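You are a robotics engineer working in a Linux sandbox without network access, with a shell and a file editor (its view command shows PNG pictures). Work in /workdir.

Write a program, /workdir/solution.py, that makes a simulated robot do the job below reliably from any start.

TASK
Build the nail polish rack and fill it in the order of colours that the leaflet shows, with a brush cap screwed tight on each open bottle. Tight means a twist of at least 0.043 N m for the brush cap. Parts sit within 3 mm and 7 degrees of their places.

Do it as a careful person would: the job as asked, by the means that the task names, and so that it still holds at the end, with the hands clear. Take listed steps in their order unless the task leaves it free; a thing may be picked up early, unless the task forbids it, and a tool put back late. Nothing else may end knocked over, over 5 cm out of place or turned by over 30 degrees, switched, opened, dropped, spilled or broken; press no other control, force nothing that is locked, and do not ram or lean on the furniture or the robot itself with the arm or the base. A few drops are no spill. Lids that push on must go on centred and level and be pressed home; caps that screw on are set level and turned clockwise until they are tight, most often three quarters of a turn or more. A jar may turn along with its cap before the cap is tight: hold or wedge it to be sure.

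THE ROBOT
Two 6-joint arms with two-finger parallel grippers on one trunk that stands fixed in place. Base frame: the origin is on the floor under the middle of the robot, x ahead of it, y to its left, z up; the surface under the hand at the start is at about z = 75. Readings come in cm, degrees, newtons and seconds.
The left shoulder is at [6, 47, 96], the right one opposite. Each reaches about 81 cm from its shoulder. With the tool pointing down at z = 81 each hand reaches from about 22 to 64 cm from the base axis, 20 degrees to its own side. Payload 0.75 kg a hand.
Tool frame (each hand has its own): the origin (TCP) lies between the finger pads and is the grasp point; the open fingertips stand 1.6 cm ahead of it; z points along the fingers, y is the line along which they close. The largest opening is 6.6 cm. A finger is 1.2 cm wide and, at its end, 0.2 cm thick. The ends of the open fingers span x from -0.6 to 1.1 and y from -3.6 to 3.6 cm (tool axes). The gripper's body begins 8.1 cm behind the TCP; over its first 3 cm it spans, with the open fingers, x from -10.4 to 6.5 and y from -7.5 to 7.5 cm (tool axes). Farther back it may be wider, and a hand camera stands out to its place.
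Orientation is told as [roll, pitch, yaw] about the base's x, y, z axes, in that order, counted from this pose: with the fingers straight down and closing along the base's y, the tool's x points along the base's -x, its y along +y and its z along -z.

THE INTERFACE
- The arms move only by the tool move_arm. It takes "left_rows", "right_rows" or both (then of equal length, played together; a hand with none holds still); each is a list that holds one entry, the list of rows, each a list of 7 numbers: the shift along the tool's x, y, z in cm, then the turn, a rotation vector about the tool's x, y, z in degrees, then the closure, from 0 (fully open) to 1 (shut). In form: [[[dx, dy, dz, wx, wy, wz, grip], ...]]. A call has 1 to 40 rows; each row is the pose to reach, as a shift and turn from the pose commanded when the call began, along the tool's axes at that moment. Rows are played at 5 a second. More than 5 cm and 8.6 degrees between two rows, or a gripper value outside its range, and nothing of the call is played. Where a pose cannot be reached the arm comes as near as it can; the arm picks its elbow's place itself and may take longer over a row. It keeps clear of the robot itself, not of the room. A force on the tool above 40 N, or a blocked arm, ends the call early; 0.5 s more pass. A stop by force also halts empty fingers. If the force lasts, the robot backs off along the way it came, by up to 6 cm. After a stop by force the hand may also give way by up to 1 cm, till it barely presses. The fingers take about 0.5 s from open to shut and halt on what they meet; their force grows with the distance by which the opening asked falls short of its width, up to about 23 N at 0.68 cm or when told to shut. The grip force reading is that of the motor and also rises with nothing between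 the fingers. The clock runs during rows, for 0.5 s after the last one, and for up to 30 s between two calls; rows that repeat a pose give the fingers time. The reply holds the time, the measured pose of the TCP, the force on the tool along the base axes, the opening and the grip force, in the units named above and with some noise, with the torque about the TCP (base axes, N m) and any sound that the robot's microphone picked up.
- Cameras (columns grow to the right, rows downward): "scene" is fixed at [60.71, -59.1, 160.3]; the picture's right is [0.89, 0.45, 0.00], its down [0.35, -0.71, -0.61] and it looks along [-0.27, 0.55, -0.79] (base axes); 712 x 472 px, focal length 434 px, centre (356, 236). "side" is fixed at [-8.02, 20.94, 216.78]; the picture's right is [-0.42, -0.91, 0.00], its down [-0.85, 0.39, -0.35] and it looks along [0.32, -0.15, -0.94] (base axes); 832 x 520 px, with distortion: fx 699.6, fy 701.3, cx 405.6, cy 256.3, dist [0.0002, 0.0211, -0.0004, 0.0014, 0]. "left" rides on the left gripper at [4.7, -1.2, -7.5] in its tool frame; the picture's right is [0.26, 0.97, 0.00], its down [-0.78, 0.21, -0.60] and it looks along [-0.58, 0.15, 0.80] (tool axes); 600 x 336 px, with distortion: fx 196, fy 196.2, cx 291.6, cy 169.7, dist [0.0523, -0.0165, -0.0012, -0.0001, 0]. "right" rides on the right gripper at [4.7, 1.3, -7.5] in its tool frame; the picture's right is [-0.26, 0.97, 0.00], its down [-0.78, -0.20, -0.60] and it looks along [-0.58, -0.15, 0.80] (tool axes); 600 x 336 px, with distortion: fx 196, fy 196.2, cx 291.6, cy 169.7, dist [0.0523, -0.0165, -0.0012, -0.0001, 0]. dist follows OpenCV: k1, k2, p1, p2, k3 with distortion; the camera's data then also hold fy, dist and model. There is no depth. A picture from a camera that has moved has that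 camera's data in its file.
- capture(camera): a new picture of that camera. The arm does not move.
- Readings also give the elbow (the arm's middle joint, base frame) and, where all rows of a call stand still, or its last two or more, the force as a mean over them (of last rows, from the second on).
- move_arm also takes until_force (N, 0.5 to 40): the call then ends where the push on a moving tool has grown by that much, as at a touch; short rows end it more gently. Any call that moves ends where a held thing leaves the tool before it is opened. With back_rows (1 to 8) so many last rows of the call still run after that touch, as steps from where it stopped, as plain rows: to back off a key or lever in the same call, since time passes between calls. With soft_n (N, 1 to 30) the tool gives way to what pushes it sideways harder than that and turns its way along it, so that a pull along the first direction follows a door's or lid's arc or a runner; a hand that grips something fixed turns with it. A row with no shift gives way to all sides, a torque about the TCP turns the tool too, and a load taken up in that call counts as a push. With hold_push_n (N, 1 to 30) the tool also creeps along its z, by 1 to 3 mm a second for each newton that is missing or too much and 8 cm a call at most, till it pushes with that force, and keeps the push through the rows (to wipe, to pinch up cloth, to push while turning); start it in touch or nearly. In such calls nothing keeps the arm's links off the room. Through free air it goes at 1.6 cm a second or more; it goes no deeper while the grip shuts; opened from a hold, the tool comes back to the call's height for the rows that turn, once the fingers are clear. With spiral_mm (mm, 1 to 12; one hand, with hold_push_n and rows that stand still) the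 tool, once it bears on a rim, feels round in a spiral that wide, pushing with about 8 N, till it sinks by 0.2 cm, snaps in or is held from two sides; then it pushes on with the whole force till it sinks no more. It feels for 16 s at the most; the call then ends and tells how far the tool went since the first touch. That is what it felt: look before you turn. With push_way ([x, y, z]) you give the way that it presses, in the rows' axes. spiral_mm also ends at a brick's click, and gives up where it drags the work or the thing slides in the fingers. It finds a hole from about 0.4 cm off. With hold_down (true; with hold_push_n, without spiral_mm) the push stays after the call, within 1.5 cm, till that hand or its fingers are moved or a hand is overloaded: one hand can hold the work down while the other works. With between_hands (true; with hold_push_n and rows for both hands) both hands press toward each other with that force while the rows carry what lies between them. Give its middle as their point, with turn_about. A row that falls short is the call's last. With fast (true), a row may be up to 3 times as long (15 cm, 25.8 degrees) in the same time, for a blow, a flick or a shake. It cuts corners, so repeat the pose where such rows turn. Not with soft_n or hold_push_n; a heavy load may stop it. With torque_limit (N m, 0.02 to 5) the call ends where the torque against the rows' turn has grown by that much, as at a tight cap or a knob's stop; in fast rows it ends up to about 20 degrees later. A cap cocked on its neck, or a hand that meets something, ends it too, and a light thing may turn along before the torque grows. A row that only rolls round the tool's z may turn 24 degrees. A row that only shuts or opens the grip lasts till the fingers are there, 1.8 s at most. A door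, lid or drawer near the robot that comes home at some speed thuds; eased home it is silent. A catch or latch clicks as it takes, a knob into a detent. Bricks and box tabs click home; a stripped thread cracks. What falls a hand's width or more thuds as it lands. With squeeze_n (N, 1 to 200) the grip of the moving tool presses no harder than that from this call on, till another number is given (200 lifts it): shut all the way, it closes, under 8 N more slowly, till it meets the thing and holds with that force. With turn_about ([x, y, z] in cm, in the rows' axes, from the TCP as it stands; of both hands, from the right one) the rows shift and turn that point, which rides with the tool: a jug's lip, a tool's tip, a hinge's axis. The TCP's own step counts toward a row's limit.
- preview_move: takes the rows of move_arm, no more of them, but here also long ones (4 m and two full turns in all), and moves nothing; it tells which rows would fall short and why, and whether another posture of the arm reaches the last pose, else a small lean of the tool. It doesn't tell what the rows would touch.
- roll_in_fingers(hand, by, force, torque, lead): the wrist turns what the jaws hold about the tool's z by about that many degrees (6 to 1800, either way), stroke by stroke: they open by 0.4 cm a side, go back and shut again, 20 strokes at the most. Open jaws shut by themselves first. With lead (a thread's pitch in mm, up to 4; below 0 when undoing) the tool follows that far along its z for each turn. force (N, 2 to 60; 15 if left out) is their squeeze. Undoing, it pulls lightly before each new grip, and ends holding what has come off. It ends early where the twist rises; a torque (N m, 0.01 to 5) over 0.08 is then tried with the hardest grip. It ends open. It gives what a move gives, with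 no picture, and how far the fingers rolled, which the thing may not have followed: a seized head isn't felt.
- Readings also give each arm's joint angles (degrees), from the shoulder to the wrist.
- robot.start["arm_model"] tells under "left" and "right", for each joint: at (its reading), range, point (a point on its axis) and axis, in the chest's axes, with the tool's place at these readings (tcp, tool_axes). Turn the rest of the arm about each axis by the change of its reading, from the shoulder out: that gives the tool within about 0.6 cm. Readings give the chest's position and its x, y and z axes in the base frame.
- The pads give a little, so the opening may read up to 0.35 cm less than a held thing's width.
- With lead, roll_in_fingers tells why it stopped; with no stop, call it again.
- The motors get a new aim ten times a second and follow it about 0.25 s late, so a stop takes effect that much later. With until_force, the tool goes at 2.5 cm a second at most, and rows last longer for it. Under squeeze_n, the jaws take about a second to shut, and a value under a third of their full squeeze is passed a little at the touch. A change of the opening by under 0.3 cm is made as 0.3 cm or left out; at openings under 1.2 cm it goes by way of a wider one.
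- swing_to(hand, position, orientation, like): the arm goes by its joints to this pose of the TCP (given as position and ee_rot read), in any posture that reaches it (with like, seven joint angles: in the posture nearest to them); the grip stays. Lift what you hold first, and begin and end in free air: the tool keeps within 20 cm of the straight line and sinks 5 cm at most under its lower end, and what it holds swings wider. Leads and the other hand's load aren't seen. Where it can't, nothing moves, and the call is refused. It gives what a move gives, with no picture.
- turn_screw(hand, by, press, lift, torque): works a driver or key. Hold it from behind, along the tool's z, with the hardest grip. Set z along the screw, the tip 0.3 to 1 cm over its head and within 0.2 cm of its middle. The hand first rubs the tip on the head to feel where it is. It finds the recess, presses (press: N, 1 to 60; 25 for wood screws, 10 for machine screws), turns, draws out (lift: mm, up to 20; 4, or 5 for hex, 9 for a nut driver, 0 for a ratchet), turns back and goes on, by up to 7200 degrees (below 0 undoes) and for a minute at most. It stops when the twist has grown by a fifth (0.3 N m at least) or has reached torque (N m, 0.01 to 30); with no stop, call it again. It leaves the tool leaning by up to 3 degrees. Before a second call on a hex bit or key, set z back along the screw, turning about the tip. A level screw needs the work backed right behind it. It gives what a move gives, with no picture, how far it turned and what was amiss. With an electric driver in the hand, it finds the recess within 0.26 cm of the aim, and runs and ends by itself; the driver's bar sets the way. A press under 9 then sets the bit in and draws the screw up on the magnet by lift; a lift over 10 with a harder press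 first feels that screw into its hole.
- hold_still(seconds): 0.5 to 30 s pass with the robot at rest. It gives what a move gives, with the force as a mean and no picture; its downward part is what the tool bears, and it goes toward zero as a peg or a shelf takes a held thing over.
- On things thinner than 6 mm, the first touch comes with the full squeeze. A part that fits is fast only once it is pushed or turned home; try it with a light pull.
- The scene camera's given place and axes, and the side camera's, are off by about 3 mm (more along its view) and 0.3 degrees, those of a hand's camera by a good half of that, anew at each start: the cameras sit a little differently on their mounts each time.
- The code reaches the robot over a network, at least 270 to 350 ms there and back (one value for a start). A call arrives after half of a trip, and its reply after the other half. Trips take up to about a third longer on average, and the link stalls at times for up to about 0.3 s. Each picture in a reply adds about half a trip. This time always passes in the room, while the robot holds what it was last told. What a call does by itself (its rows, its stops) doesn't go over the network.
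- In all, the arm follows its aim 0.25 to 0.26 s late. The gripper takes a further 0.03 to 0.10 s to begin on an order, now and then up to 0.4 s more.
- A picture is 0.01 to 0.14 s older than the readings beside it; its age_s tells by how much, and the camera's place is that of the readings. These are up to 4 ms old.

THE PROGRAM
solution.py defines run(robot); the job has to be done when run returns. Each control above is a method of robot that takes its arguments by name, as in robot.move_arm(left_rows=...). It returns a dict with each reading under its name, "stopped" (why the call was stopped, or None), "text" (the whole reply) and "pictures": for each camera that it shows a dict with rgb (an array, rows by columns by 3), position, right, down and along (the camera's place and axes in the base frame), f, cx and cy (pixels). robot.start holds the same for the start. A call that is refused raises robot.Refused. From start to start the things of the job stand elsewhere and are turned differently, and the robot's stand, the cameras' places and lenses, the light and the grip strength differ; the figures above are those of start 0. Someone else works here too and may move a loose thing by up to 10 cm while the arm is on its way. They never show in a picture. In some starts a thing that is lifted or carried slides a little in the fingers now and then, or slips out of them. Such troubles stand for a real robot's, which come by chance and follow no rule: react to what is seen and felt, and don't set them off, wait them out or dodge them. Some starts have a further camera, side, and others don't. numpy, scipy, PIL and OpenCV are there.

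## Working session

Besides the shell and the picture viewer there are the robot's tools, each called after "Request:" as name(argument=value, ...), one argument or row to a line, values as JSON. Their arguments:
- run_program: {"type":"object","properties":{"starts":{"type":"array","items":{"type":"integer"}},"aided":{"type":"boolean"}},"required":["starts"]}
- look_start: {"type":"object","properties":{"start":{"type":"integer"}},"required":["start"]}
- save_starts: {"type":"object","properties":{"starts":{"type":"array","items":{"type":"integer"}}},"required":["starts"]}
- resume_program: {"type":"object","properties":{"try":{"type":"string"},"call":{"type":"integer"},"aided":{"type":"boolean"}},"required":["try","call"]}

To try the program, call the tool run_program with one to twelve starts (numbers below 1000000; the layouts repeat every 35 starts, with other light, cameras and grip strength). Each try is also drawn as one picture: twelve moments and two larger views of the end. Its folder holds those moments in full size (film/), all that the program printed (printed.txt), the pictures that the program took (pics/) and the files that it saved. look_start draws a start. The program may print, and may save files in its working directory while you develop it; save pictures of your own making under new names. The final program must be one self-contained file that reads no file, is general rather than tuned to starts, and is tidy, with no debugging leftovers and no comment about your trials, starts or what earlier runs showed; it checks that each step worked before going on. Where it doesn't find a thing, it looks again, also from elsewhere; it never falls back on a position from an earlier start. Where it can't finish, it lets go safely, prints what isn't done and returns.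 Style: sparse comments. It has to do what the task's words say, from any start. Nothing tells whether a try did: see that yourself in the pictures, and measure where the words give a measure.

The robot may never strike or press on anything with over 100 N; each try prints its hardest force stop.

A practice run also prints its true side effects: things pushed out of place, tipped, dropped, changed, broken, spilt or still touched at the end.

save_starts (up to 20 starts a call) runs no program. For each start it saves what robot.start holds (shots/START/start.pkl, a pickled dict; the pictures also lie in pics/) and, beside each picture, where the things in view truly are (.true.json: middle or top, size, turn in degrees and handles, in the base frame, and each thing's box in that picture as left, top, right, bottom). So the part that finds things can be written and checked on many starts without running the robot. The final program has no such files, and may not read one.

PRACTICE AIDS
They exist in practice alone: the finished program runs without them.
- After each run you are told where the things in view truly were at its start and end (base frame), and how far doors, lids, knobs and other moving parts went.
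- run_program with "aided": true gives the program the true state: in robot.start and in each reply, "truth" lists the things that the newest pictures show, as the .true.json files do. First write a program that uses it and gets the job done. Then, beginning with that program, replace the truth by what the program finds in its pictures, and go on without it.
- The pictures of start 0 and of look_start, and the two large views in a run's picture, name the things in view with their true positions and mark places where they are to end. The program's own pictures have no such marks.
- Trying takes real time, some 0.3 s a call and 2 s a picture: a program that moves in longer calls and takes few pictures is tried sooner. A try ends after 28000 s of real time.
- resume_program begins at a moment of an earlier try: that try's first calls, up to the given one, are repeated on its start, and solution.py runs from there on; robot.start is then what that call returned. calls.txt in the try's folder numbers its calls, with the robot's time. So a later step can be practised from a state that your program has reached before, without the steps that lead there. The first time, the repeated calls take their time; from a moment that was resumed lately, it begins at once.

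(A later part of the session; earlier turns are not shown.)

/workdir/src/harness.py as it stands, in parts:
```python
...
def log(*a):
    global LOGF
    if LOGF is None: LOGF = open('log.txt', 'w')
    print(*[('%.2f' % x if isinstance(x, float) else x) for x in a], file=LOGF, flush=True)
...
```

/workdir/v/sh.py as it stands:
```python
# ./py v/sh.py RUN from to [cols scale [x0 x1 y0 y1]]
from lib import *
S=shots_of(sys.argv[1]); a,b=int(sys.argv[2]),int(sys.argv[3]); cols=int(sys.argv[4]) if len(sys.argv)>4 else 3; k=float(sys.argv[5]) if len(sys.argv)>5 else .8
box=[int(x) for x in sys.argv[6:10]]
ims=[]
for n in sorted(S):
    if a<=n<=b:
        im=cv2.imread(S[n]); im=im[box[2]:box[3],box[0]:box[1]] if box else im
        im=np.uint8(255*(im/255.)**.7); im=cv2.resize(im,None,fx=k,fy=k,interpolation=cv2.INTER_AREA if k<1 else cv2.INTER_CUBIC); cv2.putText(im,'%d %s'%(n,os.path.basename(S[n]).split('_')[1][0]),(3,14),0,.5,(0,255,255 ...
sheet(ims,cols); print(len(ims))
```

```bash
cd /workdir; for s in 29; do L=runs/041_start$s/log.txt; n=$(grep -n "^LEG cap" $L | head -1 | cut -d: -f1); echo "== $s from line $n of $(wc -l < $L)"; tail -n +$n $L | grep -vE "^ +(base|tray|tier|side) |^press|^near|^at grasp" | sed -E 's/np.float64\(([-0-9.]{1,5})[0-9]*\)/\1/g; s/  */ /g; s/\[ /[/g; s/([ [-])0\./\1./g' | cut -c1-140 | head -150; done
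```

```text
== 29 from line 1159 of 2034
LEG cap right 2.62 2.62 True w 1.70 tilts 52.83 36.71 [.22 2.9 .48 2.9 ] [44.39 -42.29 76.52] 90.33
 cap b3.5 n54 s0.74 x3 
 cap b1.6 n55 s0.81 x0 
 cap b3.6 n14 s0.76 x1 
in hand [-.06 .01 .03 .04 .7 .33] [.09 .03 .11 .79 1.69 2.01] 1.58
 teal bottle b0.7 n21 s0.73 x4 
 cap b1.2 n13 s0.64 x0 
 teal bottle b0.4 n57 s0.93 x1 
 cap b1.1 n49 s0.57 x5 
hover [-.05 .06 3.51] [.06 .03 .04 .48 .75 1.94]
 teal bottle b0.4 n59 s0.94 x3 
 cap b2.2 n57 s0.65 x5 
sunk [.05 . 2.81] .72 2.81
 teal bottle b0.4 n65 s0.90 x3 
 cap b1.0 n54 s0.67 x2 
hover [-.01 .09 3.86] [.05 .03 .03 .35 .65 1.98]
 teal bottle b0.4 n60 s0.86 x10 
 cap b2.3 n56 s0.56 x5 
sunk [.07 .12 2.83] .93 2.83
 teal bottle b0.4 n49 s0.82 x6 
 cap b1.1 n51 s0.56 x19 
hover [-. -.13 4.12] [.04 .03 .03 .37 .54 2.04]
 teal bottle b0.4 n40 s0.78 x5 
 cap b1.0 n40 s0.69 x8 
brush [.08 .13 .75] [.06 .18 .75]
 teal bottle b0.4 n30 s0.87 x3 
 cap b2.1 n40 s0.78 x4 
sunk [.07 -.04 .37] 2.52 .37
 cap b1.9 n63 s0.74 x14 
END cap [-.01 -.05 .12] 1.61 unseen
== ck 718 carried cap t=1588 cpu=89
 cap b1.8 n44 s0.79 x0 
 teal bottle b0.4 n20 s0.35 x1 NO
twister [.02 .11 -.03] .72
 cap b1.8 n38 s0.66 x2 
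 teal bottle b0.4 n18 s0.59 x1 
stroke teal bottle False .72 .36 [-.02 -.02 4.09] 2.39
== ck 732 stroke t=1646 cpu=89
twister [.03 -.03 -.04] .36
 cap b1.9 n40 s0.72 x1 
 teal bottle b0.4 n19 s0.38 x0 NO
stroke teal bottle False .36 .03 [-. -.02 3.75] 1.36
== ck 741 stroke t=1684 cpu=89
twister [-.01 .07 -.02] .03
 #745 stopped: stopped in row 16 (left hand): the torque grew by the amount asked; the commanded pose is now the measured one
twist stop [-41.1] F [. 1. -1.] w 1.71
 #746 stopped: stopped in row 4 (left hand): the torque grew by the amount asked; the commanded pose is now the measured one
twist stop [-41.1, -36.2] F [-. 2. -.] w 1.71
 #747 stopped: stopped in row 10 (left hand): the torque grew by the amount asked; the commanded pose is now the measured one
twist stop [-41.1, -36.2, -11.9] F [-. 1. .] w 1.71
 cap b1.9 n43 s0.68 x0 
 teal bottle b0.4 n20 s0.62 x1 
stroke teal bottle True .03 -.03 [-.01 -.03 3.69] .95
== ck 751 stroke t=1710 cpu=90
== ck 751 screwed t=1710 cpu=90
LEG cap right .60 6.08 False w 1.70 tilts 2.56 .00 [.52 3.5 .46 2.9 ] [38.26 -47.75 75.9 ] 92.56
 cap b2.5 n66 s0.92 x3 
 cap b1.2 n67 s0.93 x1 
 cap b3.2 n39 s0.58 x4 
in hand [.03 -.02 -.02 -. .22 1.1 ] [.07 .02 .05 .45 2.23 1.2 ] 1.67
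 cap b0.8 n39 s0.74 x4 
 cap b0.7 n39 s0.73 x1 
hover [-.1 -.11 .83] [.05 .02 .03 .3 1.81 1.21]
 cap b1.0 n39 s0.69 x0 
sunk [.05 .16 -.14] .91 -.08
 cap b1.6 n66 s1.00 x11 
END cap [-.1 .09 -.48] 6.16 unseen
== ck 775 carried cap t=1768 cpu=103
LEG cap right 2.77 2.77 True w 1.70 tilts 51.11 44.99 [.3 2.9 .6 2.9] [41.39 -29.24 75.98] 96.11
 cap b3.3 n50 s1.00 x5 
 cap b1.4 n59 s0.63 x7 
 cap b3.0 n23 s0.58 x1 
in hand [-.16 . .02 .09 .77 .97] [.04 .02 .11 .56 .91 1.7 ] 1.67
 purple bottle b0.6 n22 s0.64 x3 
 cap b0.9 n19 s0.67 x1 
 purple bottle b0.6 n69 s0.75 x3 
 cap b0.9 n67 s0.77 x9 
hover [-.02 -.06 3.56] [.03 .04 .04 .6 .45 1.8 ]
 purple bottle b0.4 n45 s0.79 x3 
 cap b0.8 n48 s0.57 x4 
brush [-.12 .15 .67] [-.11 .15 .67]
 purple bottle b0.3 n38 s0.78 x4 
 cap b1.7 n46 s0.63 x7 
sunk [.04 -.05 -.05] .28 -.05
 cap b1.8 n71 s0.77 x1 
END cap [. -.02 .01] 1.11 unseen
== ck 808 carried cap t=1824 cpu=105
 cap b1.8 n44 s0.59 x2 
 purple bottle b0.4 n18 s0.42 x0 NO
twister [.07 .06 .01] .70
 cap b1.9 n40 s0.49 x2 NO
 cap b6.1 n40 s0.85 x10 
 purple bottle b0.5 n28 s0.47 x2 NO
stroke purple bottle False .70 .53 [-.29 .46 4.25] 13.37
== ck 821 stroke t=1878 cpu=106
twister [-.01 -.06 -.04] .53
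 cap b1.9 n37 s0.62 x5 
 purple bottle b0.5 n17 s0.46 x1 NO
stroke purple bottle False .53 .19 [.09 .05 3.86] 2.67
== ck 831 stroke t=1918 cpu=106
twister [-.06 -.01 .15] .19
 #836 stopped: stopped in row 14 (left hand): the torque grew by the amount asked; the commanded pose is now the measured one
twist stop [-55.8] F [-1. 1. -.] w 1.64
 #837 stopped: stopped in row 3 (left hand): the torque grew by the amount asked; the commanded pose is now the measured one
twist stop [-55.8, -51.7] F [. -1. .] w 1.64
 #838 stopped: stopped in row 3 (left hand): the torque grew by the amount asked; the commanded pose is now the measured one
twist stop [-55.8, -51.7, -49.3] F [-1. 1. -1.] w 1.67
 cap b1.9 n43 s0.62 x4 
 purple bottle b0.5 n24 s0.74 x1 
stroke purple bottle True .19 .11 [-.04 .11 3.77] 2.32
== ck 842 stroke t=1941 cpu=106
== ck 842 screwed t=1941 cpu=106
LEG cap right 1.61 7.06 False w 1.70 tilts 28.58 30.00 [.33 3.5 .25 2.4 ] [59.71 -25.22 75.92] 91.42
 cap b2.4 n64 s1.00 x6 
 cap b1.3 n65 s0.95 x1 
 cap b2.9 n37 s0.70 x1 
in hand [-.21 -.03 .1 .04 -.25 -.77] [.07 .02 .03 .37 1.45 1.38] 1.64
 cap b0.8 n37 s0.78 x1 
 cap b0.7 n36 s0.85 x0 
hover [.01 -.16 .8 ] [.04 .02 .02 .24 1.23 1.38]
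 cap b1.1 n36 s0.79 x0 
sunk [.04 -.11 -.05] .11 -.05
 cap b1.5 n64 s0.94 x5 
END cap [.11 -.19 -.27] 2.18 unseen
== ck 867 carried cap t=1996 cpu=112
LEG cap right 2.88 2.88 True w 1.70 tilts 47.16 44.54 [.21 2.9 .6 2.9 ] [41.6 -29.51 76.18] 92.16
 cap b3.3 n56 s0.93 x4 
 cap b1.4 n63 s0.73 x4 
 cap b3.2 n20 s0.88 x0 
in hand [-.04 . -.04 .07 .17 .75] [.03 .02 .1 .47 .81 1.67] 1.64
 pink bottle b0.6 n31 s0.71 x1 
 cap b0.9 n17 s0.46 x0 NO
 cap b8.6 n17 s0.53 x1 NO
 pink bottle b0.5 n39 s0.60 x0 
 cap b1.1 n40 s0.79 x8 
hover [-.03 -.06 3.57] [.04 .04 .04 .54 .58 1.76]
 pink bottle b0.5 n32 s0.46 x1 NO
 cap b0.9 n32 s0.71 x0 
brush [-.16 -.08 .83] [-.15 -.07 .83]
 pink bottle b0.4 n21 s0.45 x1 NO
 cap b1.7 n27 s0.61 x2 
sunk [-.12 .19 -.03] 2.03 -.03
 cap b1.7 n58 s0.70 x1 
END cap [-.08 .18 -.07] 2.23 unseen
== ck 900 carried cap t=2053 cpu=114
 cap b1.8 n41 s0.61 x0 
 pink bottle b0.5 n23 s0.52 x2 
twister [-.02 .06 -.04] .61
 cap b1.9 n37 s0.52 x1 
 pink bottle b0.5 n17 s0.57 x1 
```

```bash
cd /workdir; cat > lc <<'EOF'
#!/bin/bash
# lc RUN fromline-regex [n] : compact log
L=$(ls -d /workdir/runs/$1*| head -1)/log.txt
n=$(grep -nE "$2" $L | head -1 | cut -d: -f1)
tail -n +$n $L | grep -vE "^ +(base|tray|tier|side) |${4:-^press|^near|^at grasp|torque grew}" | sed -E 's/np.float64\(([-0-9.]{1,5})[0-9]*\)/\1/g; s/  */ /g; s/\[ /[/g; s/([ [-])0\./\1./g; s/ cpu=[0-9]*//; s/ bottle//' | cut -c1-130 | head -${3:-100} | awk '/^ /{printf "|%s",$0; next}{printf "\n%s",$0}'; echo
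EOF
chmod +x lc; ./lc 041_start29 "== ck 900" 130; ls runs/041_start29/snap | tail -60 | tr '\n' ' '
```

```text
== ck 900 carried cap t=2053| cap b1.8 n41 s0.61 x0 | pink b0.5 n23 s0.52 x2 
twister [-.02 .06 -.04] .61| cap b1.9 n37 s0.52 x1 | pink b0.5 n17 s0.57 x1 
stroke pink False .61 .25 [.05 .02 3.95] 1.37
== ck 913 stroke t=2106
twister [-.03 .14 -.33] .25| cap b2.1 n40 s0.60 x2 | pink b0.5 n20 s0.59 x2 
stroke pink False .25 .03 [.05 .03 3.73] .53
== ck 923 stroke t=2141
twister [-.12 -.02 -.2 ] .03
twist stop [-57.2] F [3. -5. 2.] w 1.71
twist stop [-57.2, -53.3] F [-1. . 1.] w 1.71
twist stop [-57.2, -53.3, -48.7] F [-1. -1. -.] w 1.71| cap b2.0 n44 s0.66 x1 | pink b0.5 n23 s0.73 x2 
stroke pink True .03 -.00 [-.02 .04 3.72] .97
== ck 933 stroke t=2162
== ck 933 screwed t=2162
LEG cap right 5.06 5.06 ROUGH False w 5.83 tilts 12.00 12.10 [.02 6.6 -.09 6.53] [57.5 -17.85 75.8 ] 88.42| cap b2.4 n60 s0.63 x3 | cap b1.4 n61 s0.60 x3 
rough 5.83 3.84| pinned cap .44 .33 .94| pinned cap .44 .34 .92
find cap True [42.83 -14.33 76.37] 99.93
END cap [-.64 .32 .23] 174.86 TRUE [.07 -.06 -.35] tilt 92.0
== ck 966 carried cap t=2257
LEG cap right .63 6.04 False w 1.70 tilts 9.93 .00 [.43 3.5 .47 2.9 ] [43.84 -13. 76.08] 99.93| cap b2.5 n67 s0.74 x1 | cap b1.3 n68 s0.75 x2 | cap b3.0 n42 s0.74 x4 
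in hand [-. -.03 .31 -. 3.1 .5 ] [.08 .02 .03 .44 1.81 1.2 ] 1.61| cap b0.8 n43 s0.76 x2 | cap b0.7 n43 s0.78 x1 
hover [-.18 -.34 .51] [.04 .02 .03 .31 1.5 1.21]| cap b1.1 n43 s0.79 x1 
sunk [.2 -.03 . ] 2.00 .14| cap b1.7 n67 s0.86 x12 
END cap [.45 .05 -.27] 2.81 TRUE [.11 .21 .31] tilt 92.0
== ck 987 carried cap t=2304
LEG cap right 2.93 2.93 True w 1.70 tilts 40.05 51.17 [.26 3.5 .6 2.9 ] [44.94 -13.28 75.58] 92.55| cap b3.2 n62 s0.91 x6 | cap b1.4 n66 s0.88 x2 | cap b2.8 n29 s0.83 x2 
in hand [-.12 -.01 -.1 .05 -.66 .7 ] [.04 .02 .09 .42 1.01 1.5 ] 1.67| brown b0.5 n31 s0.80 x1 | cap b0.7 n27 s0.67 x0 | brown b0.7 n77 s0.75 x1 | cap b0.8 n68 s0.76 x3 
hover [-.11 -.26 3.57] [.03 .03 .04 .45 .5 1.66]| brown b0.5 n56 s0.62 x1 | cap b0.8 n49 s0.71 x1 
brush [-.01 .1 .81] [-.03 .08 .81]| brown b0.5 n39 s0.55 x1 | cap b1.5 n49 s0.76 x8 
sunk [-.03 .02 .02] 1.67 .02| cap b1.7 n85 s0.80 x7 
END cap [.04 -.25 .04] 1.46 TRUE [.07 -.1 -.05] tilt .0
== ck 1022 carried cap t=2372| cap b1.7 n43 s0.61 x1 | brown b0.5 n18 s0.45 x0 NO
twister [.01 .02 .04] .65| cap b2.0 n43 s0.43 x1 NO| cap b6.4 n43 s0.76 x8 | brown b0.5 n28 s0.21 x2 NO
stroke brown False .65 .52 [-.22 .42 4.29] 12.57
== ck 1036 stroke t=2423
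twister [.04 -.02 -.05] .52| cap b2.0 n42 s0.59 x3 | brown b0.5 n20 s0.24 x5 NO
stroke brown False .52 .02 [-.04 -.06 3.76] 2.12
== ck 1045 stroke t=2461
twister [-.08 -.14 -.32] .02
twist stop [-61.2] F [1. 1. -1.] w 1.71
twist stop [-61.2, -33.6] F [-. -. -.] w 1.71| #1051 stopped: stopped in row 15 (right hand): the held thing left the tool; the commanded pose is now the measured one
twist stop [-61.2, -33.6, 10.25] F [-. -2. .] w .00| cap b2.2 n43 s0.03 x1 NO| cap b7.1 n43 s0.12 x5 NO
TROUBLE the cap is not where it was 1058
== ck 1058 trouble t=2517| cap b2.4 n85 s0.17 x21 NO| cap b12.0 n85 s0.38 x10 NO| pinned cap .00 .29 .25| pinned cap .46 .37 .35| pinned cap .46 .40 .35| pinned cap .46 .27 .27| pinned cap .46 .27 .26| pinned cap .46 .26 .23| pinned cap .46 .32 .47| pinned cap .39 .26 .50| pinned cap .39 .36 .48| pinned cap .39 .16 .52| pinned cap .33 .25 .41| pinned cap .33 .31 .33| pinned cap .33 .20 .68| pinned cap .25 .24 .21| pinned cap .25 .24 .54| pinned cap .25 .18 .44
find cap True [30.69 5.03 77.53] 86.59
TROUBLE the cap cannot be taken 1071
== ck 1071 trouble t=2549
TROUBLE the cap cannot be taken 1071
== ck 1071 trouble t=2549
TROUBLE the cap cannot be taken 1071
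== ck 1071 trouble t=2549
TROUBLE the cap cannot be taken 1071
== ck 1071 trouble t=2549
TROUBLE the cap cannot be taken 1071
== ck 1071 trouble t=2549| red b1.8 n167 s0.65 x10 | orange b1.6 n120 s0.72 x4 | yellow b1.1 n61 s0.70 x1 | green b1.5 n194 s0.77 x4 | teal b1.3 n137 s0.69 x1 | blue b1.3 n118 s0.81 x4 | purple b1.7 n242 s0.77 x4 | pink b1.4 n165 s0.79 x1 | brown b1.2 n78 s0.37 x3 NO| brown b5.6 n78 s0.49 x16 NO
inspected ['brown']| brown b1.7 n113 s0.17 x3 NO| brown b10.7 n113 s0.46 x4 NO| pinned brown .36 .55 .38| pinned brown .16 .17 .63| pinned brown .16 -.02 .32
0896_tier_1_70.jpg 0896_tier_1_73.jpg 0896_tier_1_79.jpg 0900_tier_1_74.jpg 0904_bottle_1_52.jpg 0904_cap_1_60.jpg 0904_tier_1_68.jpg 0913_bottle_1_56.jpg 0913_cap_1_51.jpg 0913_tier_0_58.jpg 0913_tier_1_75.jpg 0923_bottle_1_58.jpg 0923_cap_1_59.jpg 0923_tier_0_55.jpg 0923_tier_1_79.jpg 0933_tier_1_75.jpg 0933_tier_1_78.jpg 0940_cap_1_59.jpg 0959_base_0_39.jpg 0962_base_0_55.jpg 0964_tier_1_78.jpg 1012_bottle_1_61.jpg 1012_tier_1_79.jpg 1018_bottle_1_54.jpg 1018_tier_0_67.jpg 1018_tier_1_77.jpg 1022_tier_1_68.jpg 1026_bottle_0_45.jpg 1026_cap_1_60.jpg 1026_tier_1_70.jpg 1026_tier_1_77.jpg 1036_bottle_0_20.jpg 1036_cap_0_43.jpg 1036_tier_0_66.jpg 1045_bottle_0_24.jpg 1045_cap_1_59.jpg 1045_tier_0_65.jpg 1058_cap_0_12.jpg 1058_cap_0_3.jpg 1058_tier_0_52.jpg 1060_tier_0_48.jpg 1062_cap_0_16.jpg 1062_cap_0_37.jpg 1062_tier_1_70.jpg 1065_tier_1_74.jpg 1067_tier_0_45.jpg 1069_base_0_39.jpg 1069_tier_1_77.jpg 1079_bottle_0_37.jpg 1079_bottle_0_48.jpg 1082_tier_0_64.jpg 1084_bottle_0_16.jpg 1084_bottle_0_45.jpg 1084_tier_0_58.jpg 1087_tier_1_74.jpg 1089_base_0_40.jpg 1091_tier_0_50.jpg 1093_tier_1_75.jpg 1100_tier_1_73.jpg 1106_tier_1_75.jpg 
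```

```bash
cd /workdir; ./py v/sh.py 041_start29 1022 1060 3 .8; sed -n '1040,1060p' runs/041_start29/calls.txt | cut -c1-260; grep -n "#10[45]" runs/041_start29/log.txt | cut -c1-200
```

```text
6
1040 2445.3 s move_arm
1041 2447.8 s move_arm
1042 2450.1 s move_arm
1043 2459.1 s move_arm
1044 2461.2 s move_arm
1045 2461.6 s capture
1046 2464.1 s move_arm
1047 2466.0 s move_arm
1048 2468.5 s move_arm
1049 2474.7 s move_arm
1050 2478.8 s move_arm
1051 2484.5 s move_arm
1052 2499.1 s move_arm
1053 2502.0 s move_arm
1054 2504.0 s move_arm
1055 2506.3 s move_arm
1056 2515.1 s move_arm
1057 2517.2 s move_arm
1058 2517.6 s capture
1059 2519.4 s move_arm
1060 2520.3 s capture
1763:   #1049 stopped: stopped in row 13 (right hand): the torque grew by the amount asked; the commanded pose is now the measured one
1765:   #1050 stopped: stopped in row 12 (right hand): the torque grew by the amount asked; the commanded pose is now the measured one
1767:   #1051 stopped: stopped in row 15 (right hand): the held thing left the tool; the commanded pose is now the measured one
```

View /workdir/v/a.png

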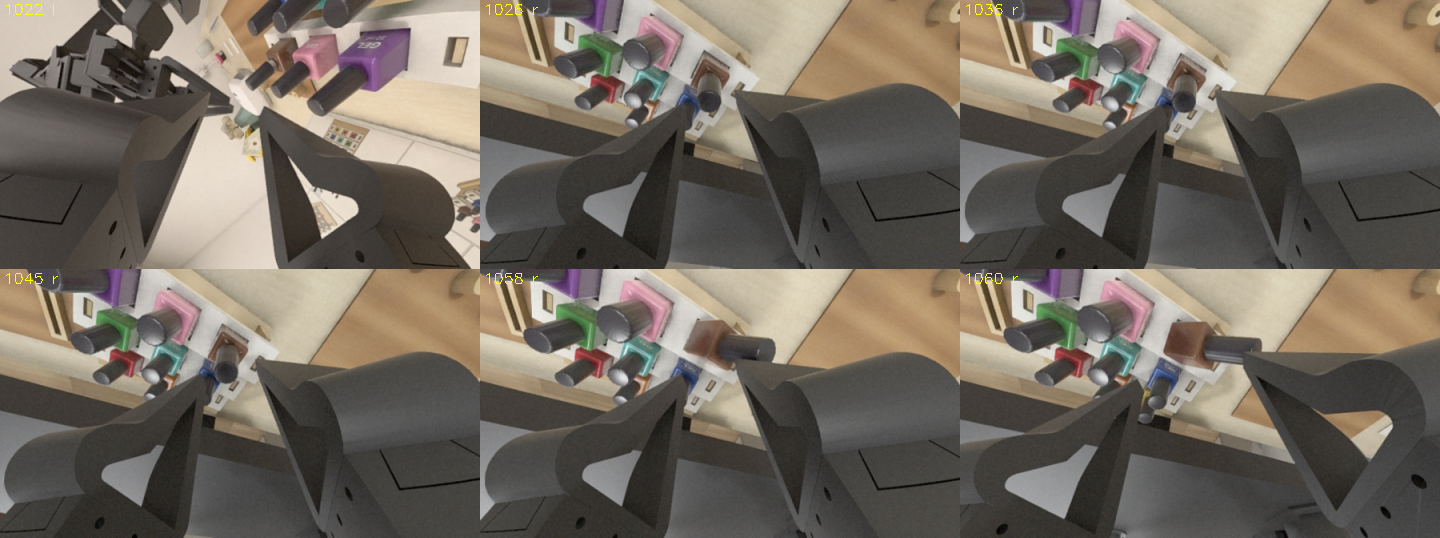

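```bash
cd /workdir; for s in 13 25 27 28 30 31 32 33 34 23; do echo "=== $s"; grep -E "^LEG (cap|.* bottle)|^END cap|^twister|^twist stop|^stroke|TROUBLE|held thing|^find|^slid|^missed" runs/041_start$s/log.txt | awk '/^LEG cap/{f=1} f' | sed -E 's/np.float64\(([-0-9.]{1,5})[0-9]*\)/\1/g; s/  */ /g; s/\[ /[/g; s/([ [-])0\./\1./g; s/ bottle//' | awk '/^twist stop/{last=$0; next} {if(last){sub(/ F .*/,"",last); print last; last=""} print}' | uniq | sed -E 's/^LEG (.*) w 1.70 tilts ([0-9]+)\.[0-9]+ ([0-9]*)\.[0-9]+ .*/LEG \1 t\2,\3/; s/ unseen//; s/^twister \[/tw[/; s/^twist stop/stop/; s/^stroke/S/' | cut -c1-75 | head -48 | tr '\n' '|'; echo; done
```

```text
=== 13
LEG cap right 3.17 3.17 True t46,45|END cap [.06 .18 .02] 1.18|tw[-.22 .25 -.54] .68|S teal False .68 .40 [.01 . 4.13] .22|tw[.04 -. -.03] .40|S teal False .40 .08 [.01 .01 3.82] 1.44|tw[.06 -.04 -.02] .08|stop [-52.7, -22.7, 8.382, 37.23, 67.03, 95.60, 98.63]|S teal True .08 -.05 [-.01 -. 3.69] 1.49|LEG cap right 4.45 4.45 True t30,59|END cap [-.06 -.1 -.05] 1.31 TRUE [-.23 -.01 .02] tilt .0|tw[-.01 .04 .04] .57|S brown False .57 .30 [-. .01 4.08] 2.00|tw[-.06 .01 .05] .30|S brown False .30 .03 [.07 -.05 3.8 ] 1.98|tw[. .03 .11] .03|stop [-67.4, -63.7, -59.3]|S brown True .03 .01 [-.03 -.01 3.78] 1.23|LEG cap right 8.32 13.60 False t22,21|END cap [.21 .1 -.1 ] 1.11|LEG cap right 2.77 2.77 True t52,37|END cap [.26 -.16 -.02] 3.64|tw[-.01 .05 -.1 ] .59|S pink False .59 .36 [.03 -.02 4.07] .43|tw[-.02 .03 .1 ] .36|S pink False .36 .09 [-.02 .03 3.8 ] 2.67|tw[-. -.05 .07] .09|stop [-71.4, -69.0, -66.2]|S pink True .09 .07 [.06 .07 3.77] 1.07|LEG cap right 9.48 9.48 ROUGH False w 5.82 tilts 48.00 48.01 [-.12 6.6 -.13|find cap True [40.15 -29.87 76.5 ] 92.25|END cap [.45 -.21 -.02] 2.41|LEG cap right 2.96 2.96 True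 t39,52|END cap [.03 .03 -.1 ] 1.38|tw[-. .07 -.04] .51|TROUBLE the cap is not where it was 913|find cap False [. . -100.] .00|TROUBLE the cap is missing 996|find cap False [. . -100.] .00|TROUBLE the cap is missing 1075|find cap True [44.18 8.5 80.27] 110.40|TROUBLE the cap cannot be taken 1086|TROUBLE the cap cannot be taken 1094|find purple True [34.01 3.17 78.28] 93.90|TROUBLE the cap cannot be taken 1113|
=== 25
LEG cap right 2.82 2.82 True t46,43|END cap [.09 -.18 -.12] .45|tw[-. .04 -.1 ] .48|S teal False .48 .19 [-.02 .04 3.91] .71|tw[.01 .05 .03] .19|TROUBLE the cap is not where it was 701|tw[-.05 . -.13] .07|stop [-54.8, -42.5, -30.9]|S teal True .07 -.19 [-. .02 3.52] 1.69|LEG cap right 4.79 4.79 True t31,58|TROUBLE the cap is not where it was 722|LEG cap right .60 5.98 False t1,|END cap [-.08 .17 -.37] 2.03|LEG cap right 2.82 2.82 True t47,43|END cap [.1 .02 .13] 1.49|tw[.05 -.13 -.07] .57|S purple False .57 .25 [.03 -.01 4.04] 1.21|tw[.08 .03 -.08] .25|S purple False .25 -.01 [-.05 -.02 3.79] 1.18|tw[.03 -.1 -.24] .00|stop [-51.5, -48.2, -43.0]|S purple True .00 -.19 [-.01 -.04 3.62] .57|LEG cap right .60 5.96 False t3,|END cap [-.03 -.15 -.3 ] 1.28 TRUE [.04 .22 .35] tilt 92.0|LEG cap right 2.77 2.77 True t51,36|END cap [.05 -.16 -.09] .82 TRUE [-.02 -.21 -.06] tilt .0|tw[-.07 -.05 -.09] .60|S pink False .60 .32 [-.07 -.01 4.04] .26|tw[-.1 .09 -.14] .32|S pink False .32 .05 [-.08 -.01 3.76] .58|tw[.03 .06 .01] .05|stop [-50.3, -31.0, -29.6]|S pink True .05 -.21 [-. .05 3.52] 2.77|LEG cap right 2.86 8.20 False t1,|TROUBLE the cap is not where it was 911|find cap True [48.14 -25.43 76.51] 91.21|LEG cap right 3.60 3.60 True t31,59|END cap [.17 -.07 -.09] 1.86|tw[.04 .01 -.07] .42|TROUBLE the cap is not where it was 973|tw[-.02 .03 -.16] .21|S brown False .21 -.21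 [.09 .08 3.5 ] 2.85|tw[-.04 -.06 -.04] .00|stop [-49.3]|S brown False .00 -.21 [-.13 . 3.51] 3.16|tw[-.02 -.1 -.09] .00|stop [-109., -101., -83.1]|S brown True .00 -.07 [.29 -.21 3.67] 5.57|
=== 27
LEG cap right 2.75 2.75 True t53,37|slid 1.77|END cap [-.19 -.05 .48] 8.93|tw[.01 .01 -.11] 1.00|S teal False 1.00 .73 [-.08 -.03 4.52] 1.56|tw[-.05 -.01 .02] .73|S teal False .73 .37 [-.06 -.05 4.16] 1.59|tw[.1 .07 .05] .37|S teal False .37 .07 [-.05 .03 3.86] 1.36|tw[.05 .02 .13] .07|stop [-128., -123., -121.]|S teal True .07 -.02 [-.11 .06 3.77] 1.91|LEG cap right 5.47 5.47 True t34,57|END cap [-.27 .31 .2 ] 12.24|tw[. -.07 -.04] .83|S brown False .83 .45 [.01 -.04 4.2 ] 1.53|tw[.06 .03 -.1 ] .45|S brown False .45 .16 [.03 -.05 3.91] .85|tw[.02 .06 .01] .16|stop [61.64, 69.32, 71.16]|S brown True .16 -.00 [. -.09 3.75] .80|LEG cap right 6.90 6.90 True t33,59|END cap [-.15 .01 -.06] 4.15|tw[.05 .08 -.12] .53|S pink False .53 .42 [.06 -.02 4.16] 2.25|tw[. .06 -.04] .42|S pink False .42 .24 [.02 -. 3.98] 1.38|tw[-.06 -.06 -.02] .24|stop [-51.2, -48.7, -45.7]|S pink True .24 -.07 [.03 .01 3.67] 3.08|LEG cap right 6.77 6.77 ROUGH False w 3.58 tilts 37.69 48.32 [.15 4.38 -.04|find cap True [46.35 -20.6 76.41] 90.44|END cap [.23 1.3 -.05] 39.01 TRUE [-.22 -. .15] tilt 92.0|LEG cap right 4.70 4.70 True t30,59|END cap [-.02 -.26 . ] 1.95 TRUE [.01 .01 -.02] tilt .0|tw[.03 -.01 .08] .76|S purple False .76 .44 [-.06 .08 4.19] 4.54|tw[.01 .03 .04] .44|S purple False .44 .10 [.05 .02 3.84] 2.30|tw[. .03 -.07] .10|stop [-63.2, -58.5, -45.7]|S purple True .10 -.12 [-.03 .08 3.62] 1.62|
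=== 28
LEG cap right 2.93 2.93 True t39,52|END cap [.14 -.1 .34] 12.20|tw[-.05 .06 -.11] .78|S teal False .78 .56 [.06 .25 4.38] 12.64|tw[-.02 -.05 .05] .56|S teal False .56 .42 [.39 .3 4.22] 8.78|tw[-.06 -.08 -.19] .42|S teal False .42 .16 [-.01 .02 3.93] 1.19|tw[-.03 -.08 -.03] .16|S teal False .16 -.07 [-.04 .04 3.71] 1.99|tw[.02 .01 -. ] .00|stop [-129., -125., -123.]|S teal True .00 -.03 [-. -.04 3.75] 1.18|LEG cap right 2.93 2.93 True t39,51|END cap [-.19 .14 -.05] .86|tw[.02 .03 -.11] .55|S purple False .55 .44 [-.56 -.25 4.23] 13.12|tw[.03 .06 .15] .44|TROUBLE the cap is not where it was 701|tw[.04 .04 .02] 1.00|stop [37.99, 55.34, 121.3, 125.1, 128.8]|S purple True 1.00 .24 [.03 -.25 4.02] 11.63|tw[-.04 -.01 -.19] .24|tw[-.04 -. -.21] .44|TROUBLE the cap is not where it was 744|tw[.05 -. .1 ] .01|stop [-152., -144., -142.]|TROUBLE the cap is not where it was 761|tw[. -.1 -.17] .00|stop [-150., -143., -140.]|S purple True .00 .03 [-.03 .06 3.76] .17|LEG cap right 4.28 4.28 True t31,59|END cap [.21 -.08 -.08] 1.33|TROUBLE the cap is not where it was 822|tw[.03 .05 .01] .63|S pink False .63 .26 [.01 .03 4.01] 1.52|tw[.01 -.07 -.12] .26|S pink False .26 -.03 [.05 .03 3.72] 1.56|tw[.01 -. .09] .00|stop [-64.7, -60.8, -56.5]|S pink True .00 -.07 [.03 -.05 3.68] 1.52|TROUBLE the cap cannot be taken 862|TROUBLE the cap cannot be taken 869|TROUBLE the cap cannot be taken 874|
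=== 30
LEG cap right 2.94 2.94 True t39,52|TROUBLE the cap cannot be made out in the fingers 509| #510 stopped: stopped in row 21 (right hand): the held thing left the tool|TROUBLE the cap has slipped out of the fingers 511|find cap True [23.53 -7.3 80.37] 88.95|LEG cap right 2.98 2.98 True t46,45|TROUBLE the cap is not where it was 555|find cap True [26.96 -3.03 77.41] 89.08|LEG cap right 3.33 3.33 True t31,60|TROUBLE the cap is not where it was 604|find cap True [37.24 2.39 83.49] 112.12|LEG cap left .63 6.02 False t1,|TROUBLE the cap is not where it was 621|find cap False [. . -100.] .00|find cap True [36.79 2.07 82.89] 98.06|LEG cap left 4.23 9.60 False w 1.70 tilts .56 7.50 [-.15 3.5 .26 2.4 ] [35.|slid .02|END cap [-.04 -.97 -.61] 3.77|LEG cap left 2.75 2.75 True t48,44|TROUBLE the cap is not where it was 679|find cap True [48.42 25.86 76.53] 91.22|LEG cap left 3.29 3.29 True t31,58|END cap [.01 -.12 .12] 3.38|tw[.11 .02 .04] .63|S brown False .63 .24 [.1 .03 4. ] 1.59|tw[.01 -.01 .01] .24|S brown False .24 -.03 [-.04 -.03 3.73] 2.24|tw[-.01 .06 -.15] .00|stop [-60.9, -53.7, -34.2]|S brown True .00 -.03 [-.05 .01 3.74] 1.92|LEG cap right 4.64 10.08 False t15,15|slid .66|END cap [-.21 .06 -.12] 3.76 TRUE [-.35 .18 .25] tilt 92.0|LEG cap right 2.88 2.88 True t52,38|END cap [-.14 .32 .34] 17.16 TRUE [.42 -.11 .29] tilt 14.0|tw[-.09 .03 -.26] .94|S pink False .94 .48 [-.03 . 4.23] 1.93|tw[. .01 .01] .48|S pink False .48 .14 [-.02 -. 3.9 ] 1.57|tw[-.02 .01 -.02] .14|stop [6.982, 34.35, 38.78]|S pink True .14 -.15 [-.05 . 3.62] 2.45|LEG cap right 4.90 10.30 False t26,15|TROUBLE the cap is not where it was 864|find cap False [. . -100.] .00|find cap True [31.02 -1.18 77.63] 89.40|TROUBLE the cap cannot be taken 905|find teal False [. . -100.] .00|
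=== 31
LEG cap right 2.96 2.96 True t46,44|END cap [.05 -.04 .47] 1.28|TROUBLE the cap is not where it was 629|find cap True [31.85 -1.43 85.32] 10.18|tw[-.05 .02 -.05] .59|S teal False .59 .24 [-.01 .01 3.95] .93|tw[-.06 -.05 -.19] .24|S teal False .24 -.11 [-.01 .01 3.61] .56|tw[.02 -.04 -.05] .00|stop [-58.5, -51.2, -30.8]|S teal True .00 -.10 [.09 .01 3.63] 3.18|LEG cap right .66 5.95 False t7,7|END cap [.15 .19 -.36] 2.20 TRUE [.06 .18 .39] tilt 92.0|LEG cap right 2.65 2.65 True t47,41|END cap [-.06 .18 .12] 1.19 TRUE [-.05 .12 -.01] tilt .0|tw[-.02 -.08 .24] .68|S purple False .68 -.10 [-.35 .12 3.66] 2.61|tw[-.01 -.01 .18] .00|TROUBLE the cap is not where it was 754|find cap True [44.2 -5.76 75.89] 89.52|LEG cap right 3.50 3.50 True t29,58|TROUBLE the cap is not where it was 771|find cap True [30.05 -1.64 80.03] 86.77|LEG cap right .63 6.02 False t5,7|END cap [-.19 -.05 -.14] 4.67|LEG cap right 2.88 2.88 True t41,50|TROUBLE the cap is not where it was 843|find cap True [48.04 -2.26 75.92] 91.21|LEG cap right .72 6.11 False t2,|END cap [-.07 .22 .02] 1.43|LEG cap right 2.74 2.74 True t51,35|TROUBLE the cap is not where it was 919|find cap True [46.07 -4.46 75.96] 91.95|LEG cap right 5.26 10.66 False t19,21|END cap [-.19 .22 -.24] .92|LEG cap right 2.91 2.91 True t45,43|TROUBLE the cap is not where it was 992|find cap True [45.16 .15 75.82] 84.54|LEG cap right 6.56 6.56 ROUGH False w 4.47 tilts 26.67 28.33 [.16 6.27 -.02|find cap True [47.2 -10.5 75.86] 91.38|END cap [-.29 1.32 -.03] 168.99|LEG cap right .60 5.99 False t1,|END cap [-.4 -.14 -.46] 1.68|LEG cap right 2.83 2.83 True t46,43|TROUBLE the cap is not where it was 1085|find cap True [48.9 7. 76. ] 91.37|LEG cap left 1.93 7.22 False t1,|END cap [-.4 .05 -.44] .45|
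=== 32
LEG cap right 2.80 2.80 True t38,52|END cap [.05 -.01 .25] 10.25|tw[-.05 -.54 1.91] .80|TROUBLE the cap is not between the fingers 615|tw[-.05 .07 -.14] .52|S teal False .52 .17 [.03 .02 3.9 ] .73|tw[.07 -.04 -.07] .17|S teal False .17 -.07 [-.01 -.01 3.66] 2.08|tw[-.01 .05 -.07] .00|stop [-52.3, -45.1, -23.2]|S teal True .00 -.05 [.01 .02 3.69] .72|LEG cap right 4.06 4.06 True t31,59|END cap [.15 -.09 .41] 7.56|TROUBLE the cap is not where it was 695|tw[-.04 -.01 .19] 1.01|S purple False 1.01 .53 [-.11 -.08 4.26] 3.49|tw[-.09 -. .03] .53|S purple False .53 .19 [-.11 -.11 3.91] 2.83|tw[.02 .05 .07] .19|stop [72.35, 76.46, 79.17]|S purple True .19 -.12 [.12 -.02 3.61] 2.77|LEG cap right 5.46 5.46 True t41,52|END cap [.06 -.12 -.16] 2.38|tw[.07 -.04 -.04] .54|S pink False .54 .24 [.03 .04 3.92] .35|tw[-.02 .01 -.03] .24|S pink False .24 .02 [-.03 -.01 3.7 ] .48|tw[-.03 .17 -.4 ] .02|stop [-35.4, -32.4, -27.5]|S pink True .02 -.03 [. .04 3.65] 1.48|LEG cap right 4.56 4.56 ROUGH False w 1.61 tilts 12.00 13.74 [.11 3.41 -.03|find cap True [35.34 -3.25 87.2 ] 13.01|END cap [7.65 29.2 12.41] 141.83|TROUBLE the cap is not where it was 829|find cap True [32.91 7.53 77.28] 82.07|TROUBLE the cap cannot be taken 843|TROUBLE the cap cannot be taken 851|TROUBLE the cap cannot be taken 857|
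=== 33
LEG cap left 2.18 4.68 False t16,15|slid 2.27|END cap [.25 .42 -.23] 2.80 TRUE [.19 .04 .27] tilt 92.0|LEG purple right .97 .97 True w 2.70 tilts 30.50 29.94 [.6 4.5 .39 3.9 ] [3|LEG pink right 2.22 7.64 False w 2.70 tilts 14.21 15.00 [-.06 4.5 .43 3.9 ]|LEG pink right 1.99 1.99 True w 2.70 tilts 52.70 37.45 [.36 4.5 .41 3.9 ] [|LEG brown right .15 .15 True w 2.70 tilts 6.96 7.36 [.6 4.5 .5 3.9] [41.05 |LEG teal right 2.71 2.71 True w 1.20 tilts 14.45 15.11 [.6 3. .6 2.4] [32.0|LEG green right .08 7.67 False w 2.70 tilts 8.87 7.50 [.48 4.5 .51 3.9 ] [3|LEG green right 4.00 4.00 True t47,45| #448 stopped: stopped in row 5 (right hand): the held thing left the tool;|TROUBLE the green has slipped out of the fingers 449|find green True [37.45 -19.24 76.94] 89.62|LEG green right 5.43 5.43 True t46,45|LEG blue right 1.42 4.05 False w 2.70 tilts 44.29 45.00 [.6 4.5 .3 3.9] [32|LEG blue right .14 .14 True w 2.70 tilts 3.23 .19 [.6 4.5 .35 3.4 ] [36.83 |LEG red right 1.67 1.67 True t30,30|LEG orange right 1.01 1.01 True t14,15|LEG yellow right .80 .80 True w 1.70 tilts .36 .18 [.6 3.5 .6 2.9] [41.25 -|LEG cap left 2.78 2.78 True t47,44|END cap [.18 -.01 .03] 1.16 TRUE [.12 -.1 . ] tilt .0|tw[-.02 .12 -.1 ] .64|S teal False .64 .29 [.02 -.04 4.08] 1.52|tw[.03 -.05 -.07] .29|S teal False .29 .01 [-.05 .04 3.81] 2.85|tw[-.05 .02 .02] .01|stop [-49.7, -42.1, -23.3]|S teal True .01 -.01 [.05 -.03 3.79] 1.09|LEG cap right 3.05 3.05 True t38,53|END cap [.18 -.2 .19] 5.18|TROUBLE the cap is not where it was 748|tw[.01 -.04 .01] .92|S purple False .92 .44 [-. -.01 4.18] 3.39|tw[-.16 .03 .16] .44|S purple False .44 .06 [-.08 -.04 3.8 ] 2.34|tw[-.04 -.06 -.1 ] .06|stop [44.22, 46.92, 49.24]|S purple True .06 -.01 [-.05 -.05 3.72] 1.83|LEG cap right 2.92 2.92 True t38,51|END cap [.03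 -.03 -.06] 1.44|tw[.03 -.01 -.05] .59|S pink False .59 .19 [.09 -.06 4. ] 1.21|tw[-.02 .08 -.05] .19|TROUBLE the cap is not where it was 844|tw[.03 -.04 -.02] .07|stop [-57.2, -51.9, -49.1]|S pink True .07 -.01 [.04 .02 3.8 ] .87|LEG cap right 1.39 6.72 False t28,30|
=== 34
LEG cap right 2.85 2.85 True t46,44|END cap [.35 -.09 .19] 6.14|TROUBLE the cap is not where it was 724|tw[.08 -.02 -. ] .68|S teal False .68 .34 [-.09 -.05 4.11] 3.03|tw[.03 .09 -.14] .34|S teal False .34 .09 [-.08 -.04 3.86] 3.65|tw[-.05 -.08 -.02] .09|stop [-60.9, -58.3, -54.8]|S teal True .09 -.05 [. .05 3.7 ] .78|LEG cap right 4.55 4.55 True t30,59|END cap [. -.38 .18] 6.74|tw[.01 -.01 -.18] .80|S purple False .80 .38 [.03 . 4.18] 1.94|tw[.08 .2 .32] .38|S purple False .38 -.08 [.01 .02 3.73] 1.16|tw[-.03 .01 .01] .00|stop [-62.5, -57.5, -55.3]|S purple True .00 .00 [.06 .28 3.83] 7.60|LEG cap right .73 6.02 False t12,15|END cap [-.23 -.1 -.31] 1.52 TRUE [-.12 -.24 .37] tilt 92.0|LEG cap right 2.79 2.79 True t46,44|END cap [.08 .08 .08] 1.07 TRUE [.02 -.04 -.07] tilt .0|tw[.01 -.04 .43] .70|TROUBLE the cap is not where it was 901|find cap True [22.49 -5.72 76.05] 67.79|LEG cap right 6.09 6.09 True t45,37|missed [-.05 .02 .01 .02 -.05 . ] 1.70 .00|TROUBLE the cap is not between the fingers 926|find cap False [. . -100.] .00|LEG cap right 5.16 10.45 False w 1.70 tilts .59 .00 [-.12 3.5 .35 2.9 ] [58|slid inf|TROUBLE the cap has slid in the fingers 1026|TROUBLE there is no room to set the cap down 1026|
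=== 23
LEG cap right 3.21 3.21 True t31,59|END cap [.14 -.21 -.08] 2.50|tw[.03 .05 -.1 ] .66|S teal False .66 .30 [-.04 -.05 4.05] 1.75|tw[.05 -.12 .21] .30|TROUBLE the cap is not where it was 613|find cap True [35.62 5.42 77.35] 86.13|LEG cap right 3.68 3.68 True t31,59|slid inf|TROUBLE the cap has slid in the fingers 642|LEG cap right 2.36 2.36 True t49,37|TROUBLE the cap cannot be made out in the fingers 693|slid .67|LEG cap right 2.64 2.64 True t43,44|TROUBLE the cap cannot be made out in the fingers 746|TROUBLE there is no room to set the cap down 746|
```

```bash
cd /workdir; ./lc 041_start30 "^LEG cap" 70 "^at grasp|pinned" | cut -c1-400; ./py v/sh.py 041_start30 490 556 4 .62
```

```text
LEG cap right 2.94 2.94 True w 1.70 tilts 39.67 52.62 [.29 3.5 .41 2.9 ] [30.01 -45.04 76.48] 92.17| cap b2.4 n64 s0.87 x4 | cap b1.2 n67 s0.90 x3 | cap b2.3 n40 s0.75 x1 
in hand [-.08 -.06 .26 -.08 1.7 1.11] [.07 .02 .03 .41 1.46 1.5 ] 1.63| cap b0.7 n17 s0.83 x1 | teal b1.1 n77 s0.70 x7 | cap b0.9 n64 s0.70 x33 
hover [.06 -.06 3.45] [.04 .03 .04 .44 .57 1.64]
near [.02 -.04 3.04]
press 2.32 0 .00 [.08 -.01 2.38] F [2. 1. 5.] w 1.63| teal b0.7 n78 s0.61 x10 | cap b0.8 n39 s0.59 x16 
brush [-. -.02 .67] [.02 -.02 .67]
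near [.01 .02 .76]
press -.08 0 .00 [-.04 .03 .18] F [-5. -4. 6.] w 1.63
press -.15 1.00 .00 [.1 -.09 -.17] F [-9. -10. 4.] w 1.63| teal b0.6 n51 s0.58 x5 | cap b1.2 n37 s0.44 x2 NO| cap b7.1 n37 s0.52 x1 NO| teal b0.5 n57 s0.52 x5 | cap b1.3 n37 s0.34 x4 NO| cap b7.1 n37 s0.48 x3 NO| teal b0.5 n56 s0.54 x5 | cap b1.4 n40 s0.35 x4 NO| cap b7.1 n40 s0.44 x2 NO
TROUBLE the cap cannot be made out in the fingers 509
== ck 509 trouble t=1069| #510 stopped: stopped in row 21 (right hand): the held thing left the tool; the commanded pose is now the measured one
TROUBLE the cap has slipped out of the fingers 511
== ck 511 trouble t=1078
find cap True [23.53 -7.3 80.37] 88.95
LEG cap right 2.98 2.98 True w 1.70 tilts 46.38 45.25 [.19 2.9 .49 2.9 ] [48.93 -28.6 76.46] 91.38| cap b3.3 n54 s0.89 x1 | cap b1.5 n62 s0.69 x1 | cap b3.3 n18 s0.67 x6 
in hand [-.13 .01 -.05 -.04 -1.87 -.41] [.04 .02 .11 .55 .88 1.69] 1.60| teal b0.4 n32 s0.23 x0 NO| cap b0.9 n16 s0.49 x0 NO| cap b8.5 n16 s0.56 x0 NO| teal b0.4 n55 s0.11 x0 NO| cap b1.1 n40 s0.54 x1 
hover [-.13 .03 3.4 ] [.05 .03 .05 .39 .69 1.72]
near [.03 .01 3.23]
press 2.32 0 .00 [-.01 -.02 2.29] F [3. 2. 4.] w 1.60| teal b0.4 n22 s0.02 x0 NO| cap b0.9 n37 s0.53 x1 
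brush [-. -.02 .6 ] [-. -.03 .6 ]
near [-. -.03 .6 ]
press -.08 0 .00 [.01 -.01 -.04] F [-9. -8. 2.] w 1.60| teal b0.4 n19 s0.00 x0 NO| cap b1.7 n37 s0.58 x0 
sunk [-.03 -.03 .01] .26 .01| cap b1.8 n53 s0.07 x2 NO| cap b9.0 n53 s0.23 x3 NO
TROUBLE the cap is not where it was 555
== ck 555 trouble t=1164| cap b1.3 n60 s0.05 x1 NO| cap b6.3 n60 s0.35 x6 NO
find cap True [26.96 -3.03 77.41] 89.08
LEG cap right 3.33 3.33 True w 1.70 tilts 31.69 60.28 [.28 3.5 .38 2.9 ] [62.17 -31.12 75.83] 91.69| cap b3.2 n69 s0.94 x8 | cap b1.4 n67 s0.89 x4 | cap b3.0 n30 s0.82 x1 
in hand [.13 -.01 -.1 .01 -1.6 .26] [.04 .02 .09 .38 1.23 1.38] 1.67| teal b0.4 n43 s0.29 x2 NO| cap b0.6 n23 s0.62 x1 | teal b0.4 n83 s0.12 x2 NO| cap b0.7 n51 s0.65 x4 
hover [-.05 .06 3.94] [.05 .03 .04 .3 .8 1.45]
25
```

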